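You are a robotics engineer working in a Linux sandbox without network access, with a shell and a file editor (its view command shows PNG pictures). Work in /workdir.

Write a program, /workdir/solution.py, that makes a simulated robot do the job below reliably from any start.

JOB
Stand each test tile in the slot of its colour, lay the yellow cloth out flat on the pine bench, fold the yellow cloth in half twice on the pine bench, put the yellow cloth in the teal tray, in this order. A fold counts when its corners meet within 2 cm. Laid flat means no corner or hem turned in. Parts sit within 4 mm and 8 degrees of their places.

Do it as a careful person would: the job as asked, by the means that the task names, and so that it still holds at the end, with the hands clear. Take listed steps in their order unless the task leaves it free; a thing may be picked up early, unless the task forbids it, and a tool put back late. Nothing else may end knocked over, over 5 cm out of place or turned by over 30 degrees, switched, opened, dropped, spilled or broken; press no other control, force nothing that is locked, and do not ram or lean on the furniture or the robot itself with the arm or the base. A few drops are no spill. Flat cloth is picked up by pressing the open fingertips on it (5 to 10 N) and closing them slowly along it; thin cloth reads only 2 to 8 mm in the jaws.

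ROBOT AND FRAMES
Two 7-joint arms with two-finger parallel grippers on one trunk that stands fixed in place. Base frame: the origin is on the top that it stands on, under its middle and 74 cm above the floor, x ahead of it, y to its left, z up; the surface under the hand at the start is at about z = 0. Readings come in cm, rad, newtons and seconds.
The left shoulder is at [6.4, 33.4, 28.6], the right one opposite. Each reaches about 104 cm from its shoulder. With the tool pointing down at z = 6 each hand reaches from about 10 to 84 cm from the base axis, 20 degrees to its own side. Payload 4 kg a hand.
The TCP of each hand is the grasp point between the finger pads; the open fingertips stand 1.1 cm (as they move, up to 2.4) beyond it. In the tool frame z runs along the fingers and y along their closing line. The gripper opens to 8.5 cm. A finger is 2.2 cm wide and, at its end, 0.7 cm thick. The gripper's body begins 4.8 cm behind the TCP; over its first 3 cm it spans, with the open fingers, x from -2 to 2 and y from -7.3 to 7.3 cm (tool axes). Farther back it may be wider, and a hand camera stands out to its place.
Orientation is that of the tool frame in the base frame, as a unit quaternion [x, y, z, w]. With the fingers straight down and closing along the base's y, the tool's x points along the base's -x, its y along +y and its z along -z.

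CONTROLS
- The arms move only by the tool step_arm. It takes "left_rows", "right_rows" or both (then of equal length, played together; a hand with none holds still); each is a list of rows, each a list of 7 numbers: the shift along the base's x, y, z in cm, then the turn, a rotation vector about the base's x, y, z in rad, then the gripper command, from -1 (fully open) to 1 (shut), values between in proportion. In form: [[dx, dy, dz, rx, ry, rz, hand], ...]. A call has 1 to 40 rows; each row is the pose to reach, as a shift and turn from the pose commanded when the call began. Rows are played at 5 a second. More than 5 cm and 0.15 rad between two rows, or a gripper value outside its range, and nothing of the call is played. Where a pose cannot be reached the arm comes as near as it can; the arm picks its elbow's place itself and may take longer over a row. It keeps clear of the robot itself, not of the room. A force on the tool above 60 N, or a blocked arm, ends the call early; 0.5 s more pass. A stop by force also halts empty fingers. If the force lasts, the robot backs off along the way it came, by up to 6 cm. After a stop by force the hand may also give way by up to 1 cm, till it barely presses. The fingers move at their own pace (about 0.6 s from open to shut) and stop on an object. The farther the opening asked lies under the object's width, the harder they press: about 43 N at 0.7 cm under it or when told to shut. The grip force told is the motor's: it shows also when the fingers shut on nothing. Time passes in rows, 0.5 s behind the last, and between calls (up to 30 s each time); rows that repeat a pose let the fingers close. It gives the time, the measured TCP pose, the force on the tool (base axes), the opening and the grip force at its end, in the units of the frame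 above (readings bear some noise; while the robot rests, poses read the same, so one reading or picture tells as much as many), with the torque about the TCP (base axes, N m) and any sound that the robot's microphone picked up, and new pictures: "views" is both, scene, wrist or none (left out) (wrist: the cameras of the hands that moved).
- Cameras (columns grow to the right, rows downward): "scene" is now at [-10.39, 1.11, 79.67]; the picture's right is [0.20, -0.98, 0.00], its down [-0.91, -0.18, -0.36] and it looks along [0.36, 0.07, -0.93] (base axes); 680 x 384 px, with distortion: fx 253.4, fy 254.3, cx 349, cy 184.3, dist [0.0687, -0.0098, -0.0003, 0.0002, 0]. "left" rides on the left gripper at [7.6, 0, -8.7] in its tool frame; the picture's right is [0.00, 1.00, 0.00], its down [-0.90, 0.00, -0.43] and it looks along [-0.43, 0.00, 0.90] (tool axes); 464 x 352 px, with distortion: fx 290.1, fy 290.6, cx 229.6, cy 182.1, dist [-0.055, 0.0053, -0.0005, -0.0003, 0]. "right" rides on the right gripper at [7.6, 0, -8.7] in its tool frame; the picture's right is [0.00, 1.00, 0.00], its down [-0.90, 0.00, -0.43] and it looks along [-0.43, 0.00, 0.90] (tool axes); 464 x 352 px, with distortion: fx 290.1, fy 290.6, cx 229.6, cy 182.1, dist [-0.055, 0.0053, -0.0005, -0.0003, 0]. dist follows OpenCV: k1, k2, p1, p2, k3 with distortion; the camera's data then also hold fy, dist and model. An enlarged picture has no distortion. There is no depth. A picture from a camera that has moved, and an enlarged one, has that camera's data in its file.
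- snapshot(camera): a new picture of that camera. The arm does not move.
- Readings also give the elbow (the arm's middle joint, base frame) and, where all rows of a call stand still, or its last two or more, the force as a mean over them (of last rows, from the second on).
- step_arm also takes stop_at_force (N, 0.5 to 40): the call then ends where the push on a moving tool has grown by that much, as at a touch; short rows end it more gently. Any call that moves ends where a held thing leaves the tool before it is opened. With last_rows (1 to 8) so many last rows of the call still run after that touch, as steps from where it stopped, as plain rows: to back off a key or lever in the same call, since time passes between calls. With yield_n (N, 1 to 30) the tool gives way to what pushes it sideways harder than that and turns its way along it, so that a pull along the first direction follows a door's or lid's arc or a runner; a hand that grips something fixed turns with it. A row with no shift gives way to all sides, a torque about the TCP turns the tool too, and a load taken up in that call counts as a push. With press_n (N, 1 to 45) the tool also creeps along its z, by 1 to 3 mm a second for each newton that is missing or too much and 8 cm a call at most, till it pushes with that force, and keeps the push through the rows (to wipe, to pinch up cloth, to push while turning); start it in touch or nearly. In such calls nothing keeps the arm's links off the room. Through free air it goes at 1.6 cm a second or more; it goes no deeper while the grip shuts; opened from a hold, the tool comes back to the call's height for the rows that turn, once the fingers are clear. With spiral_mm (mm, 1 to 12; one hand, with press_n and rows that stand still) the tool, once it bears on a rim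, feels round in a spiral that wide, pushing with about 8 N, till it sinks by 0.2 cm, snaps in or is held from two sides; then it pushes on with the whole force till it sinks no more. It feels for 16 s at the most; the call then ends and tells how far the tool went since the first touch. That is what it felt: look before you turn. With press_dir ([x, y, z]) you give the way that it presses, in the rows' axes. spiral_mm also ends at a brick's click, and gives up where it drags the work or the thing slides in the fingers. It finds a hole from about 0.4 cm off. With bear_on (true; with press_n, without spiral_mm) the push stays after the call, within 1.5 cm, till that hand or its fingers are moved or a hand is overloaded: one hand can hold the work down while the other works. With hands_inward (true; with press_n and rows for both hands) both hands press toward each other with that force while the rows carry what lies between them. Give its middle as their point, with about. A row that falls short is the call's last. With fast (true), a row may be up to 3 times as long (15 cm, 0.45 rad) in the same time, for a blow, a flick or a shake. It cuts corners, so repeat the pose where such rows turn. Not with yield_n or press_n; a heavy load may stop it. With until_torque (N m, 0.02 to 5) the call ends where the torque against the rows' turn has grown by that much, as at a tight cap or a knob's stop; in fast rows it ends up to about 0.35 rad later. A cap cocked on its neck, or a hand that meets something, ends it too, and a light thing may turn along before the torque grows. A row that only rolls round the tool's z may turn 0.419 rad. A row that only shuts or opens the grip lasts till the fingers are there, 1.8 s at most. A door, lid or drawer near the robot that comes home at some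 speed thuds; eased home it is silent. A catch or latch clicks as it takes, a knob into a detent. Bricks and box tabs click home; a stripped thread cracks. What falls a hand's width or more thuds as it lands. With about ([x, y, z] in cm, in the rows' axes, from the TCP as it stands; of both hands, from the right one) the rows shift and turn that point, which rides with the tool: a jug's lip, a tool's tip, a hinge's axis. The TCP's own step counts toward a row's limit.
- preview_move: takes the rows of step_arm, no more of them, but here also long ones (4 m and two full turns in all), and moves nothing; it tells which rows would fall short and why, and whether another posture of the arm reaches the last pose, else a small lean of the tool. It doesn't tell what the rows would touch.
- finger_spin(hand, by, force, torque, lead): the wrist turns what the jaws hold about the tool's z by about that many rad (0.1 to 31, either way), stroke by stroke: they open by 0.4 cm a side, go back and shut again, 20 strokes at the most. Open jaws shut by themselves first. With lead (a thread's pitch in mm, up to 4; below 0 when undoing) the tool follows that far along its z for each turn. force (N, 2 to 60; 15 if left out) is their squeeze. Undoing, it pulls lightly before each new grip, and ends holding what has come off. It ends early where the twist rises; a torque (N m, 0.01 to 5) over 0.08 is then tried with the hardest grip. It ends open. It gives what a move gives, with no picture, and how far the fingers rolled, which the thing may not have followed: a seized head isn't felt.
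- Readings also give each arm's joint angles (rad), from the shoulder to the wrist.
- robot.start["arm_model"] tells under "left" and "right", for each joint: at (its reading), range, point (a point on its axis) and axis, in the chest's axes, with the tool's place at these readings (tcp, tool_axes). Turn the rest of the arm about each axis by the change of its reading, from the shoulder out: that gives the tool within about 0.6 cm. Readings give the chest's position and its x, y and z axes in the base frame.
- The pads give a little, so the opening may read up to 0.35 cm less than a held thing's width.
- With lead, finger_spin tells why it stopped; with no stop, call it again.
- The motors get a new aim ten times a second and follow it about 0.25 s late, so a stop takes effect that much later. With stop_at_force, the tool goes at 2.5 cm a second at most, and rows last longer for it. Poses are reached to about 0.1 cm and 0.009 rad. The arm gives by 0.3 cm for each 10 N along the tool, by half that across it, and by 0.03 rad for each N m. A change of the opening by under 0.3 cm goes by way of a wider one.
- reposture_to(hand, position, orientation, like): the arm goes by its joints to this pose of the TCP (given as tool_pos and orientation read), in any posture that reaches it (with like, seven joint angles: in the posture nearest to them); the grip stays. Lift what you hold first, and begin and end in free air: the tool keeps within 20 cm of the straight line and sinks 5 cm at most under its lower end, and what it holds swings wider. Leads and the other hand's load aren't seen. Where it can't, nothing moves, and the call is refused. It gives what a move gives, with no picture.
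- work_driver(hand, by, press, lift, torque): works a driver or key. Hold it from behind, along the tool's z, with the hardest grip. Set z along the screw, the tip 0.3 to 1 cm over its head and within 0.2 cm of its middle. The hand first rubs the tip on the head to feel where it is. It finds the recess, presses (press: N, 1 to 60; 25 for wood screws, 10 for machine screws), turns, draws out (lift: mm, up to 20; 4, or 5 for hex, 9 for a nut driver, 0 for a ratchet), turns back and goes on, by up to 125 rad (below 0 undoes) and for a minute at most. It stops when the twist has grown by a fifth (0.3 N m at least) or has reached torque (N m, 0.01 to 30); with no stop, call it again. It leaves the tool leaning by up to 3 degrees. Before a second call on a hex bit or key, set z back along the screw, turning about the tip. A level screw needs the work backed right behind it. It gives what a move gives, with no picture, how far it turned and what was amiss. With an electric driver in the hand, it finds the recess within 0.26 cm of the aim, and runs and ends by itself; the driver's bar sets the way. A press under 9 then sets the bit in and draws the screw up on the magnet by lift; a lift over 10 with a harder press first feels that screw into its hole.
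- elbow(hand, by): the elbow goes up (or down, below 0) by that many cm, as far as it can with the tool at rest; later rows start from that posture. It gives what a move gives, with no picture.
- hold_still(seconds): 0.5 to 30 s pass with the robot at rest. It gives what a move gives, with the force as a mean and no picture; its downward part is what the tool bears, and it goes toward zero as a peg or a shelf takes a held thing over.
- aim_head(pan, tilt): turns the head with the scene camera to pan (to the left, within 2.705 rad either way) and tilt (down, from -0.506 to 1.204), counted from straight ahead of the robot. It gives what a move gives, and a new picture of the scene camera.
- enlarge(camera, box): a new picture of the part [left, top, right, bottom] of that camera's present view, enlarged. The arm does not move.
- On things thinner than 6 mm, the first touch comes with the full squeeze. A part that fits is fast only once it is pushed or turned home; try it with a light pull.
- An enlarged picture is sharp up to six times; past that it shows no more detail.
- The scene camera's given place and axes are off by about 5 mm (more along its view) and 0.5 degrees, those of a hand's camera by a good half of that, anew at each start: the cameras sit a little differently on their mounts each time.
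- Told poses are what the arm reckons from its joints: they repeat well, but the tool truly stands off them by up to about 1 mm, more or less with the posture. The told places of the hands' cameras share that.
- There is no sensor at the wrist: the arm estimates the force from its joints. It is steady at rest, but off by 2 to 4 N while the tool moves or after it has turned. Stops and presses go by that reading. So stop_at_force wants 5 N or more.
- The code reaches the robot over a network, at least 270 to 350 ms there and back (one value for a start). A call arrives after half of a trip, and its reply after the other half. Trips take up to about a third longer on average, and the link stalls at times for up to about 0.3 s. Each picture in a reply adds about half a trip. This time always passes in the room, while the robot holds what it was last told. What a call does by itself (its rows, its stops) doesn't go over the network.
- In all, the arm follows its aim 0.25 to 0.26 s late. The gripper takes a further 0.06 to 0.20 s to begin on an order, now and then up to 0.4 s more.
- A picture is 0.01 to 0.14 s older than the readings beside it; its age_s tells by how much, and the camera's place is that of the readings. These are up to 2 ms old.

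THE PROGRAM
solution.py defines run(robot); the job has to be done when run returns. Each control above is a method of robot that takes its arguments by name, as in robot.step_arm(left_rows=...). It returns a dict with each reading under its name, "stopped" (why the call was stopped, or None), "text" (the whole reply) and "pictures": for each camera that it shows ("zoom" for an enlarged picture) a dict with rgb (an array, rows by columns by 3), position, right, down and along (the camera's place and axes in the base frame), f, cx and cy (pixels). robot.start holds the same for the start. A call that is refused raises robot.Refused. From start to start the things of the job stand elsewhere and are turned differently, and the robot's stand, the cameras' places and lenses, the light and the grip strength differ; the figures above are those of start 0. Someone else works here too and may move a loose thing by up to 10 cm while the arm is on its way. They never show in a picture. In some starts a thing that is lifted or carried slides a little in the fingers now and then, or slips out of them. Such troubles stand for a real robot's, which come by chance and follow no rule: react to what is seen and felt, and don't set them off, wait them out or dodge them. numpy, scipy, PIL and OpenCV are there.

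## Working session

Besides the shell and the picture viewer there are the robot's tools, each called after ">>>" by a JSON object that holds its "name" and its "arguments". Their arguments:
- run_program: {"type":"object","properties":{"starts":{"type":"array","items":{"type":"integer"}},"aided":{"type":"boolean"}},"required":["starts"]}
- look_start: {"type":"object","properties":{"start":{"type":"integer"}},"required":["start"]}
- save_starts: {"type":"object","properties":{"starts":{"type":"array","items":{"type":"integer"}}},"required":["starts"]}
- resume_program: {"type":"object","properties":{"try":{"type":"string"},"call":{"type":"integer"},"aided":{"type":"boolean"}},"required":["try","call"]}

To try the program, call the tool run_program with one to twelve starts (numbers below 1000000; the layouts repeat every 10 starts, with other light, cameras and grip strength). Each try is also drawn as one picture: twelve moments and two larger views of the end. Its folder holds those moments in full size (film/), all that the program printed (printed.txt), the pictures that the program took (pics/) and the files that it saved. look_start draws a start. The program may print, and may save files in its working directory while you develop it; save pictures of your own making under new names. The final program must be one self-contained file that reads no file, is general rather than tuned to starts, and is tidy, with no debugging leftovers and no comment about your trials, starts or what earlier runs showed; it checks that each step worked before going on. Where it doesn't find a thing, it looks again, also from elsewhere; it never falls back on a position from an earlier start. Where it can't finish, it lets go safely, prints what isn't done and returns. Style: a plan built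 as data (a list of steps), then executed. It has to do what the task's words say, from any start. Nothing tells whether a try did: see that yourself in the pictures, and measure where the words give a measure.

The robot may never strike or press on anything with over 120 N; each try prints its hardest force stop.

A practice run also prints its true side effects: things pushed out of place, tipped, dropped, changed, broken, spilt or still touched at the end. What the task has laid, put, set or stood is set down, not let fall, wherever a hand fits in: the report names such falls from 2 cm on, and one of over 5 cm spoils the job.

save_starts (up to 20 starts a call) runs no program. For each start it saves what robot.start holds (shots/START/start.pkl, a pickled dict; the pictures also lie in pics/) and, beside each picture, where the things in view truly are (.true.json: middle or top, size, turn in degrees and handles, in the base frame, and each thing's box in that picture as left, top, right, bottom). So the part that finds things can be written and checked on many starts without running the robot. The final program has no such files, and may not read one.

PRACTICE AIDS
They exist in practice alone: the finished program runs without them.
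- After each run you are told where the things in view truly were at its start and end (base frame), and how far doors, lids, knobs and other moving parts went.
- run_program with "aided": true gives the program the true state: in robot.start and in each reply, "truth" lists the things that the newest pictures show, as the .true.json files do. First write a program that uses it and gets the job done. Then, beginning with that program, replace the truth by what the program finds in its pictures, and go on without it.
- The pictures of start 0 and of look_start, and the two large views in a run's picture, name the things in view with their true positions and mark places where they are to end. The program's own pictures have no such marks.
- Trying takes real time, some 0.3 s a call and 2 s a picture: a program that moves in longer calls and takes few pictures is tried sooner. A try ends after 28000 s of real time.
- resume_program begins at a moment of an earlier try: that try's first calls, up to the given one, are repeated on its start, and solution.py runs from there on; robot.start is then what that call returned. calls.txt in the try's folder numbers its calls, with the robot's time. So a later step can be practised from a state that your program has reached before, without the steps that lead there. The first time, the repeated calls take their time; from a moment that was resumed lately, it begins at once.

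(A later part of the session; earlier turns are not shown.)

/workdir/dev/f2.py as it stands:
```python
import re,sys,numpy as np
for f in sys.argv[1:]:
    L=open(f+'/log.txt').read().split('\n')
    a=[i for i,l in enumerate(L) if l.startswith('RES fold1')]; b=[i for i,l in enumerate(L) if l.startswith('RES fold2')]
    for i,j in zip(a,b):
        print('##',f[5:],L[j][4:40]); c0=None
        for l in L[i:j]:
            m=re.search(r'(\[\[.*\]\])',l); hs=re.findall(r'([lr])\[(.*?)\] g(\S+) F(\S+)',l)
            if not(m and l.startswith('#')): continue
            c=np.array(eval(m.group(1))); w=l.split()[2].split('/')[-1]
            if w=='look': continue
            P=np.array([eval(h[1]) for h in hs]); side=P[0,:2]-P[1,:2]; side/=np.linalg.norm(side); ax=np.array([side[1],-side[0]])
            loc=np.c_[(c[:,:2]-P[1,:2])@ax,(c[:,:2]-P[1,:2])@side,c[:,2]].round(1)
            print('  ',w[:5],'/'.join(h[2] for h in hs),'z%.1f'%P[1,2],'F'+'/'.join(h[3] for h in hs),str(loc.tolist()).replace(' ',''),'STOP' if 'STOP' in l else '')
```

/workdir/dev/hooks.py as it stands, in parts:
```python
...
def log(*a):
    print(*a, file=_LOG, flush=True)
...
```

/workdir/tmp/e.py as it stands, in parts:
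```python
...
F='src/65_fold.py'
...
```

```bash
cd /workdir
python3 dev/f2.py runs/032_start{2,3,6,7,8,9,11} | grep -v "^   unpin" | cut -c1-150 | awk '{k=$1 $2 $3; if (k!=p) print; p=k}'
```

```text
## 032_start2 fold2 3.0 9 spread 2.3 [[-0.8, 0.1, 
   pinch 5.02/5.05 z0.3 F-2/0 [[-13.9,-2.3,0.1],[13.5,-2.5,0.1],[12.7,-2.8,0.2],[-13.6,-2.7,0.4]] 
   pinch 0.27/0.46 z0.2 F10/9 [[-11.9,-2.5,0.1],[11.8,-2.6,0.1],[11.0,-2.7,0.3],[-11.7,-2.7,0.3]] 
   pinch 0.23/0.46 z1.8 F-3/-2 [[-11.8,-2.4,0.1],[11.7,-2.7,0.1],[10.9,-2.9,0.3],[-11.4,-2.6,0.4]] 
   carry 0.19/0.46 z14.9 F-3/0 [[-1.2,-1.8,2.4],[-0.3,-2.2,2.4],[0.1,-2.6,3.7],[-1.5,-2.5,3.3]] 
   carry 0.23/0.49 z1.0 F-3/2 [[-12.2,-2.6,0.1],[-11.8,-2.3,0.1],[-10.0,-3.3,0.1],[-11.7,-2.9,0.6]] 
   relea 4.48/4.48 z6.0 F-1/-2 [[-14.7,-2.9,0.1],[-14.4,-2.6,0.1],[-12.5,-3.4,0.1],[-14.2,-3.2,0.5]] 
## 032_start3 fold2 2.4 9 spread 2.7 [[-1.6, -0.2,
   pinch 4.95/5.02 z0.2 F0/1 [[-13.8,-1.5,0.1],[13.8,-1.5,0.1],[13.4,-2.1,0.5],[-13.8,-1.9,0.1]] 
   pinch 0.63/0.26 z0.2 F11/11 [[-11.7,-2.0,0.1],[12.0,-1.6,0.1],[11.5,-2.1,0.4],[-11.5,-2.2,0.1]] 
   pinch 0.20/0.23 z2.0 F2/1 [[-11.6,-2.0,0.1],[11.9,-1.7,0.1],[11.4,-2.1,0.3],[-11.4,-2.2,0.1]] 
   pinch 5.02/4.95 z0.3 F-0/2 [[-13.6,-1.9,0.1],[13.5,-2.0,0.1],[13.2,-2.3,0.6],[-13.5,-2.0,0.1]] 
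   pinch 0.63/0.53 z0.2 F11/12 [[-11.9,-2.1,0.1],[11.9,-2.0,0.1],[11.6,-2.3,0.3],[-11.5,-2.3,0.1]] 
   pinch 0.23/0.20 z1.9 F-0/1 [[-12.2,-1.8,0.1],[11.9,-1.9,0.1],[11.6,-2.1,0.4],[-11.8,-2.0,0.1]] 
   pinch 5.02/5.02 z0.3 F1/3 [[-13.4,-2.0,0.1],[12.9,-2.3,0.1],[12.8,-2.1,0.6],[-13.0,-2.1,0.1]] 
   pinch 0.79/0.20 z0.2 F14/11 [[-12.1,-2.3,0.1],[11.0,-2.3,0.1],[11.3,-2.3,0.4],[-11.4,-2.6,0.1]] 
   pinch 0.26/0.20 z2.0 F-0/2 [[-12.5,-1.7,0.1],[11.4,-2.2,0.1],[11.4,-2.2,0.3],[-11.6,-2.1,0.1]] 
   pinch 4.95/5.02 z0.3 F1/3 [[-13.2,-2.1,0.1],[11.8,-2.5,0.1],[11.9,-2.2,1.0],[-12.3,-2.3,0.1]] 
   pinch 0.69/0.59 z0.2 F13/9 [[-11.2,-2.8,0.1],[9.8,-2.3,0.1],[10.4,-2.2,0.7],[-10.3,-2.9,0.1]] 
   pinch 0.26/0.33 z2.1 F-0/-0 [[-10.5,-2.9,0.1],[9.4,-2.6,0.1],[10.1,-2.4,0.6],[-9.3,-3.0,0.1]] 
   carry 0.26/0.33 z14.8 F1/0 [[-2.4,-2.1,3.2],[-1.2,-1.3,4.5],[0.4,-1.0,3.0],[-1.7,-2.5,5.4]] 
   carry 0.26/0.40 z1.2 F7/6 [[-12.1,-2.0,0.1],[-9.6,-1.1,0.2],[-10.2,-1.1,0.1],[-9.8,-3.3,0.1]] 
   relea 4.52/4.49 z6.1 F1/-1 [[-14.5,-2.2,0.1],[-12.0,-1.3,0.1],[-12.7,-1.3,0.1],[-12.4,-3.4,0.1]] 
## 032_start6 fold2 2.4 9 spread 1.3 [[-0.2, -0.3,
   pinch 5.04/4.97 z0.2 F0/-4 [[-13.9,-2.2,0.1],[13.1,-2.4,0.5],[14.1,-2.0,0.1],[-13.4,-1.3,0.1]] 
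   pinch 0.43/0.43 z0.2 F10/8 [[-11.5,-1.9,0.1],[11.3,-1.8,0.6],[12.4,-1.4,0.2],[-11.9,-1.3,0.1]] 
   pinch 0.24/0.19 z2.0 F1/-4 [[-11.9,-1.9,0.1],[11.7,-1.3,0.6],[12.7,-1.1,0.2],[-12.4,-0.9,0.2]] 
   pinch 4.99/5.04 z0.3 F1/-3 [[-13.5,-2.1,0.1],[12.9,-2.0,0.5],[14.1,-1.8,0.2],[-13.8,-1.3,0.1]] 
   pinch 0.48/0.53 z0.2 F10/10 [[-11.7,-2.5,0.1],[10.8,-2.1,0.5],[12.1,-2.1,0.2],[-11.9,-1.9,0.1]] 
   pinch 0.19/0.19 z1.8 F-0/-4 [[-11.8,-1.9,0.2],[9.6,-2.0,0.4],[12.2,-1.7,0.3],[-12.2,-1.3,0.2]] 
   pinch 5.04/5.04 z0.3 F0/-2 [[-13.1,-2.2,0.1],[13.4,-1.7,0.3],[13.9,-2.0,0.3],[-13.6,-1.5,0.1]] 
   pinch 0.41/0.24 z0.2 F10/10 [[-11.8,-1.9,0.1],[11.3,-1.9,0.3],[11.8,-2.4,0.2],[-12.0,-1.3,0.1]] 
   pinch 0.19/0.24 z1.9 F0/-3 [[-11.9,-1.5,0.1],[11.3,-1.9,0.4],[11.8,-2.2,0.2],[-12.2,-1.0,0.1]] 
   pinch 4.99/5.04 z0.3 F-1/-3 [[-13.2,-2.2,0.1],[12.9,-1.6,0.3],[13.3,-2.0,0.1],[-13.5,-1.6,0.1]] 
   pinch 0.43/0.55 z0.2 F9/8 [[-11.5,-2.0,0.1],[11.4,-2.1,0.4],[11.8,-2.7,0.2],[-11.6,-1.6,0.1]] 
   pinch 0.19/0.24 z2.0 F-0/-3 [[-11.7,-1.8,0.2],[11.3,-1.9,0.4],[11.8,-2.3,0.2],[-11.9,-1.3,0.1]] 
   pinch 5.04/4.99 z0.3 F0/-4 [[-13.4,-2.3,0.1],[13.4,-1.6,0.3],[13.7,-2.0,0.3],[-13.6,-1.9,0.1]] 
   pinch 0.24/0.36 z0.2 F10/9 [[-11.7,-2.6,0.1],[11.6,-1.6,0.4],[12.0,-2.1,0.3],[-11.9,-2.3,0.1]] 
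   pinch 0.24/0.36 z1.9 F1/-4 [[-11.6,-2.2,0.2],[11.3,-1.6,0.3],[11.7,-2.1,0.3],[-11.9,-1.7,0.1]] 
   carry 0.24/0.36 z14.9 F-1/-4 [[-2.5,-2.4,3.7],[-0.4,-1.5,3.0],[-0.9,-2.1,2.6],[-2.0,-1.6,2.8]] 
   carry 0.29/0.41 z1.1 F3/0 [[-11.9,-2.4,0.4],[-10.8,-2.2,0.1],[-11.9,-2.1,0.1],[-12.1,-2.0,0.4]] 
   relea 4.56/4.56 z6.0 F-0/-2 [[-14.4,-2.4,0.4],[-13.3,-2.1,0.1],[-14.4,-2.0,0.1],[-14.6,-1.9,0.4]] 
## 032_start7 fold2 2.4 13 spread 1.9 [[-0.6, -0.1
   pinch 4.92/5.00 z0.3 F0/2 [[-13.8,-1.3,0.7],[13.3,-1.3,0.1],[13.8,-2.0,0.1],[-13.5,-1.7,0.7]] 
   pinch 0.24/0.40 z0.2 F15/15 [[-12.0,-1.7,0.6],[11.6,-1.5,0.1],[11.8,-2.0,0.2],[-11.5,-1.8,0.7]] 
   pinch 0.24/0.28 z1.9 F-2/1 [[-11.8,-1.5,0.7],[11.5,-1.6,0.2],[11.6,-2.1,0.2],[-11.3,-1.6,0.7]] 
   carry 0.24/0.28 z14.8 F-1/1 [[-2.7,-1.6,2.7],[0.4,-0.3,2.0],[0.8,-1.9,2.8],[-2.7,-2.2,3.5]] 
   carry 0.24/0.44 z1.0 F5/4 [[-12.6,-1.2,0.9],[-12.6,-0.4,0.1],[-11.0,-1.6,0.1],[-11.6,-1.7,0.7]] 
   relea 4.48/4.48 z6.1 F-0/0 [[-15.1,-1.3,0.8],[-15.1,-0.4,0.1],[-13.6,-1.6,0.1],[-14.2,-1.7,0.7]] 
## 032_start8 fold2 3.0 9 spread 2.1 [[1.1, -0.6, 
   pinch 5.00/4.96 z0.3 F-0/2 [[14.0,-2.7,0.4],[13.7,-2.1,0.1],[-14.0,-2.0,0.1],[-13.7,-2.7,0.3]] 
   pinch 0.28/0.32 z0.2 F12/11 [[12.4,-2.4,0.4],[12.3,-2.1,0.1],[-11.7,-3.5,0.1],[-11.2,-3.4,0.3]] 
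   pinch 0.28/0.28 z2.0 F-2/1 [[12.0,-3.0,0.5],[11.9,-2.6,0.1],[-11.7,-3.3,0.1],[-11.3,-3.2,0.3]] 
   carry 0.28/0.28 z14.8 F-0/3 [[1.1,-2.7,3.0],[0.3,-2.2,2.8],[0.0,-1.8,2.2],[-3.4,-3.3,4.9]] 
   carry 0.32/0.40 z1.0 F4/5 [[-10.5,-3.2,0.1],[-11.8,-2.0,0.3],[-12.4,-2.5,0.4],[-11.4,-2.8,0.5]] 
   relea 4.52/4.48 z6.0 F0/1 [[-13.3,-3.0,0.1],[-14.7,-1.7,0.3],[-15.2,-2.2,0.4],[-14.3,-2.5,0.5]] 
## 032_start9 fold2 2.4 9 spread 2.4 [[0.7, 1.0, 0
   pinch 5.04/4.96 z0.3 F2/-0 [[13.4,0.1,0.1],[13.8,-0.6,0.1],[-13.7,-1.6,0.9],[-13.4,-0.8,0.1]] 
   pinch 0.44/0.40 z0.2 F13/10 [[11.6,0.3,0.1],[11.7,-0.6,0.1],[-11.9,-1.4,0.7],[-11.7,-0.7,0.1]] 
   pinch 0.21/0.40 z1.8 F1/-2 [[11.2,0.7,0.1],[11.5,-0.2,0.1],[-11.9,-0.9,0.8],[-11.7,-0.2,0.1]] 
   carry 0.21/0.36 z14.8 F0/-3 [[0.6,0.7,3.2],[1.7,-0.7,2.8],[-2.2,-0.5,3.6],[0.7,1.0,3.0]] 
   carry 0.21/0.40 z1.1 F3/3 [[-10.6,1.3,0.2],[-10.9,-0.3,0.1],[-12.0,-0.4,0.7],[-11.9,0.8,0.1]] 
   relea 4.47/4.56 z6.1 F0/-2 [[-13.2,1.3,0.2],[-13.5,-0.3,0.1],[-14.5,-0.6,0.8],[-14.4,0.7,0.1]] 
## 032_start11 fold2 3.0 9 spread 2.1 [[-0.1, 0.9, 
   pinch 5.04/5.04 z0.3 F-1/3 [[14.2,-1.5,0.1],[-13.0,-2.6,0.1],[-12.9,-3.0,0.2],[14.0,-2.2,0.2]] 
   pinch 0.72/0.58 z0.2 F12/10 [[12.2,-2.0,0.1],[-11.5,-2.7,0.1],[-11.3,-3.1,0.2],[12.1,-2.2,0.2]] 
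   pinch 0.25/0.58 z2.0 F-1/3 [[11.8,-2.5,0.1],[-11.5,-2.3,0.1],[-11.4,-2.6,0.2],[11.6,-2.7,0.3]] 
   carry 0.25/0.36 z14.8 F1/1 [[0.2,-1.4,2.4],[-1.0,-1.4,2.6],[-1.6,-2.7,3.8],[0.7,-2.1,2.6]] 
   carry 0.25/0.43 z1.1 F3/8 [[-11.5,0.1,0.2],[-12.0,-0.2,0.2],[-11.4,-2.0,0.4],[-10.7,-1.1,0.1]] 
   relea 4.46/4.57 z6.0 F1/2 [[-14.1,-0.0,0.1],[-14.7,-0.4,0.2],[-14.0,-2.1,0.4],[-13.3,-1.1,0.1]] 
```

```bash
cd /workdir; cat > dev/f3.py <<'E'
import re,sys,numpy as np
for f in sys.argv[1:]:
    L=open(f+'/log.txt').read().split('\n')
    a=[i for i,l in enumerate(L) if l.startswith('RES fold2')]; b=[i for i,l in enumerate(L) if l.startswith('RES stow')]
    for i,j in zip(a,b):
        print('##',f[5:],L[j][4:16]); last=None
        for l in L[i:j]:
            m=re.search(r'(\[\[.*\]\])',l); hs=re.findall(r'([lr])\[(.*?)\] g(\S+) F(\S+)',l)
            if not(m and l.startswith('#')): continue
            c=np.array(eval(m.group(1))); w=l.split()[2].split('/')[-1]
            if w=='look': continue
            P=np.array([eval(h[1]) for h in hs])
            loc=np.c_[c[:,:2]-P[1,:2],c[:,2]].round(1)
            print('  ',w[:5],'/'.join(h[2] for h in hs),'z%.1f span %.1f'%(P[1,2],np.linalg.norm(P[0,:2]-P[1,:2])),str(loc.tolist()).replace(' ',''),'STOP' if 'STOP' in l else '')
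E
python3 dev/f3.py runs/032_start{2,6,8,9,11}; python3 - <<'E'
import glob,re,subprocess
fs=[]
for n in (2,6,8,9):
    c=sorted(glob.glob(f'/workdir/runs/032_start{n}/c*.png')); fs.append(c)
import cv2,numpy as np
rows=[]
for k in (-4,-1):
    rows.append(np.hstack([cv2.resize(cv2.imread(c[k])[96:256,96:256],None,fx=2,fy=2,interpolation=cv2.INTER_CUBIC) for c in fs]))
cv2.imwrite('/workdir/tmp/m.png',np.vstack(rows))
E
```

```text
## 032_start2 stow 0.9 8 s
   pinch 4.48/4.52 z0.8 span 10.6 [[-12.9,-2.4,0.1],[-12.6,-2.1,0.1],[-10.7,-2.9,0.1],[-12.4,-2.7,0.5]] 
   pinch 0.34/0.68 z0.2 span 10.1 [[-11.8,-2.1,0.1],[-11.6,-1.7,0.1],[-9.7,-2.5,0.1],[-11.3,-2.3,0.5]] 
   pinch 0.15/0.61 z2.2 span 10.2 [[-11.4,-2.5,0.2],[-11.3,-2.0,0.1],[-9.7,-2.6,0.1],[-10.9,-2.6,0.5]] 
   carry 0.15/0.61 z1.6 span 10.2 [[-11.6,-1.1,0.5],[-11.5,-0.6,0.5],[-10.5,-0.9,0.5],[-11.4,-1.3,0.9]] 
   draw_ 2.36/2.39 z7.9 span 10.2 [[-13.7,-1.3,0.5],[-13.6,-0.8,0.5],[-12.6,-1.0,0.5],[-13.4,-1.5,0.9]] 
## 032_start6 stow 0.9 8 s
   pinch 4.56/4.56 z0.7 span 10.7 [[-12.6,-1.7,0.4],[-11.5,-1.4,0.1],[-12.6,-1.3,0.1],[-12.8,-1.2,0.4]] 
   pinch 0.29/0.96 z0.3 span 10.0 [[-10.4,-2.7,0.4],[-9.9,-2.3,0.1],[-11.0,-2.3,0.1],[-11.0,-2.2,0.4]] 
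   pinch 0.29/0.36 z2.2 span 10.2 [[-9.8,-3.1,0.3],[-10.1,-2.3,0.1],[-11.1,-2.2,0.1],[-11.0,-2.3,0.6]] 
   carry 0.29/0.36 z1.6 span 10.2 [[-9.1,-4.1,0.6],[-10.8,-2.6,0.5],[-11.4,-2.8,0.6],[-11.4,-2.7,1.2]] 
   draw_ 2.35/2.45 z8.1 span 10.3 [[-11.4,-4.0,0.5],[-12.9,-2.6,0.5],[-13.5,-2.8,0.6],[-13.4,-2.7,1.2]] 
## 032_start8 stow 0.9 8 s
   pinch 4.48/4.52 z0.8 span 10.4 [[-11.4,-1.9,0.1],[-12.8,-0.6,0.3],[-13.3,-1.1,0.4],[-12.4,-1.4,0.5]] 
   pinch 0.80/0.64 z0.3 span 9.6 [[-10.3,-1.9,0.1],[-11.6,-0.6,0.5],[-12.2,-0.9,0.7],[-10.8,-1.5,0.5]] 
   pinch 0.32/0.28 z2.1 span 9.7 [[-9.9,-2.1,0.1],[-11.0,-0.5,0.7],[-11.4,-0.3,0.8],[-10.0,-0.9,0.5]] 
   carry 0.32/0.28 z1.9 span 9.7 [[-9.5,-3.8,0.5],[-10.5,-2.4,1.3],[-10.9,-1.3,0.9],[-10.0,-1.7,0.9]] 
   draw_ 2.44/2.40 z7.9 span 9.7 [[-11.3,-4.4,0.5],[-12.3,-3.0,1.3],[-12.9,-2.0,0.9],[-11.9,-2.2,1.0]] 
## 032_start9 stow 1.6 8 s
   pinch 4.47/4.47 z0.7 span 10.6 [[-11.0,2.1,0.2],[-11.5,0.4,0.1],[-12.4,0.2,0.8],[-12.2,1.5,0.1]] 
   pinch 0.36/0.53 z0.2 span 10.0 [[-9.4,1.6,0.2],[-9.8,-0.3,0.1],[-10.1,-0.5,0.6],[-10.3,1.1,0.1]] 
   pinch 0.32/0.32 z1.9 span 10.2 [[-9.8,2.2,0.2],[-10.2,0.3,0.1],[-10.0,-0.3,0.6],[-10.4,1.6,0.1]] 
   carry 0.32/0.32 z1.6 span 10.3 [[-10.6,0.7,0.6],[-10.7,-1.3,0.5],[-9.7,-2.7,1.0],[-10.8,-0.1,0.5]] 
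   draw_ 2.44/2.39 z8.1 span 10.3 [[-12.7,0.6,0.6],[-12.9,-1.4,0.5],[-12.1,-2.8,1.0],[-13.0,-0.1,0.5]] 
## 032_start11 stow 1.6 8 s
   pinch 4.54/4.57 z0.8 span 11.1 [[-11.8,1.5,0.1],[-12.4,1.1,0.2],[-11.7,-0.6,0.4],[-11.0,0.4,0.1]] 
   pinch 0.65/0.76 z0.5 span 10.6 [[-10.7,1.5,0.1],[-11.3,1.1,0.2],[-10.8,-0.6,0.2],[-9.7,0.4,0.1]] 
   pinch 0.25/0.36 z2.2 span 10.8 [[-10.1,1.1,0.2],[-10.4,0.6,0.3],[-9.8,-1.2,0.3],[-9.3,0.2,0.1]] 
   carry 0.25/0.36 z1.9 span 10.7 [[-10.5,-0.1,0.5],[-10.3,-0.8,0.6],[-9.7,-2.5,0.5],[-10.2,-0.6,0.5]] 
   draw_ 2.45/2.38 z7.8 span 10.7 [[-12.7,-0.4,0.5],[-12.6,-1.1,0.6],[-11.9,-2.8,0.6],[-12.4,-0.9,0.5]] 
```

View /workdir/tmp/m.png

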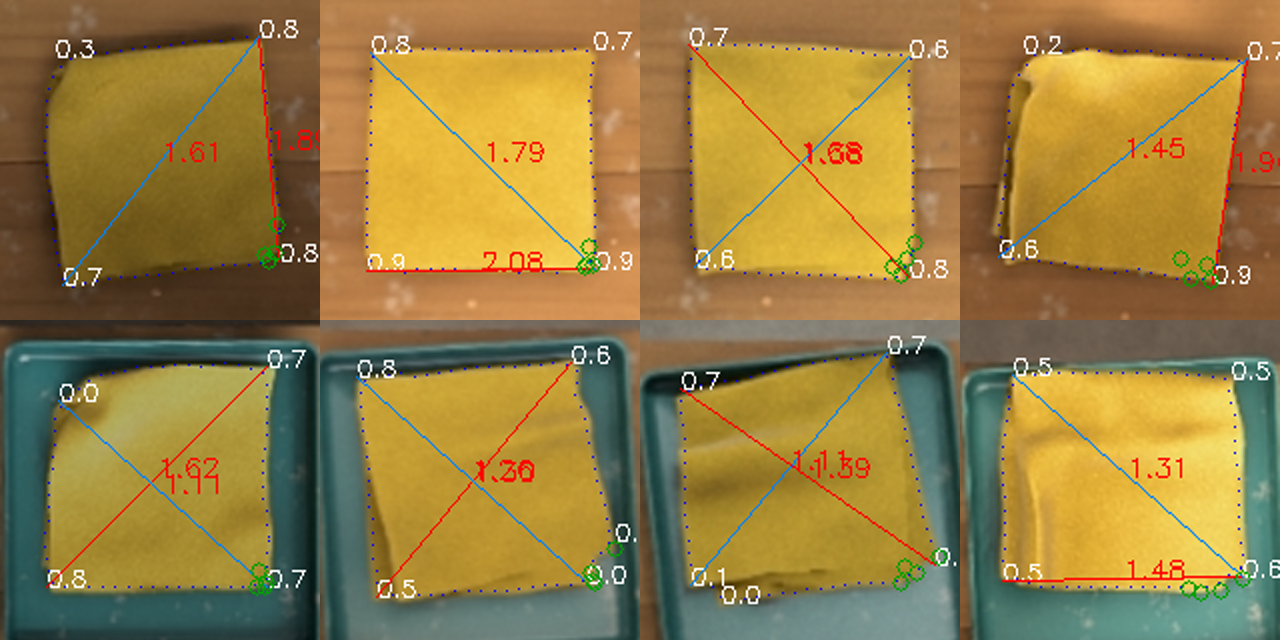

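```bash
cd /workdir; ls; ls dev runs; wc -l src/*
```

```text
__pycache__
dev
pics
runs
shots
solution.py
src
start0
tmp
dev:
base.py
build.sh
col.py
collect.py
draw.py
e1.py
e10.py
e11.py
e2.py
e3.py
e4.py
e5.py
e6.py
e7.py
e8.py
e9.py
ed.py
f2.py
f3.py
hooks.py
ids.py
ids_gen.py
lib.py
mock.py
mont.py
rounds.py
t1.py
t10.py
t2.py
t3.py
t4.py
t5.py
t6.py
t7.py
t8.py
t9.py
vis.py
x1.py
x2.py
xlib.py

runs:
002_start1
003_start0
004_start0
005_start0
005_start2
005_start3
005_start5
006_start0
006_start10
006_start2
006_start3
006_start5
006_start6
006_start7
006_start9
007_start7
008_start7
009_start7
010_start7
011_start7
012_start7
013_start7
014_start7
015_start7
016_start0
016_start1
016_start10
016_start11
016_start2
016_start3
016_start4
016_start5
016_start6
016_start7
016_start8
016_start9
017_start0
017_start1
017_start10
017_start11
017_start2
017_start3
017_start4
017_start5
017_start6
017_start7
017_start8
017_start9
018_start0
019_start0
019_start1
019_start10
019_start11
019_start2
019_start3
019_start4
019_start5
019_start6
019_start7
019_start8
019_start9
020_start4
021_start4
022_start4
023_start4
024_start4
025_start4
026_start0
027_start0
028_start4
029_start4
030_start0
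030_start1
030_start10
030_start11
030_start2
030_start3
030_start4
030_start5
030_start6
030_start7
030_start8
030_start9
031_start2
032_start0
032_start1
032_start10
032_start11
032_start2
032_start3
032_start4
032_start5
032_start6
032_start7
032_start8
032_start9
  301 src/10_motion.py
  164 src/20_vision.py
  105 src/30_shape.py
  164 src/40_parts.py
  108 src/50_job.py
  116 src/55_tiles.py
  275 src/60_cloth.py
  124 src/65_fold.py
   39 src/70_plan.py
 1396 total
```

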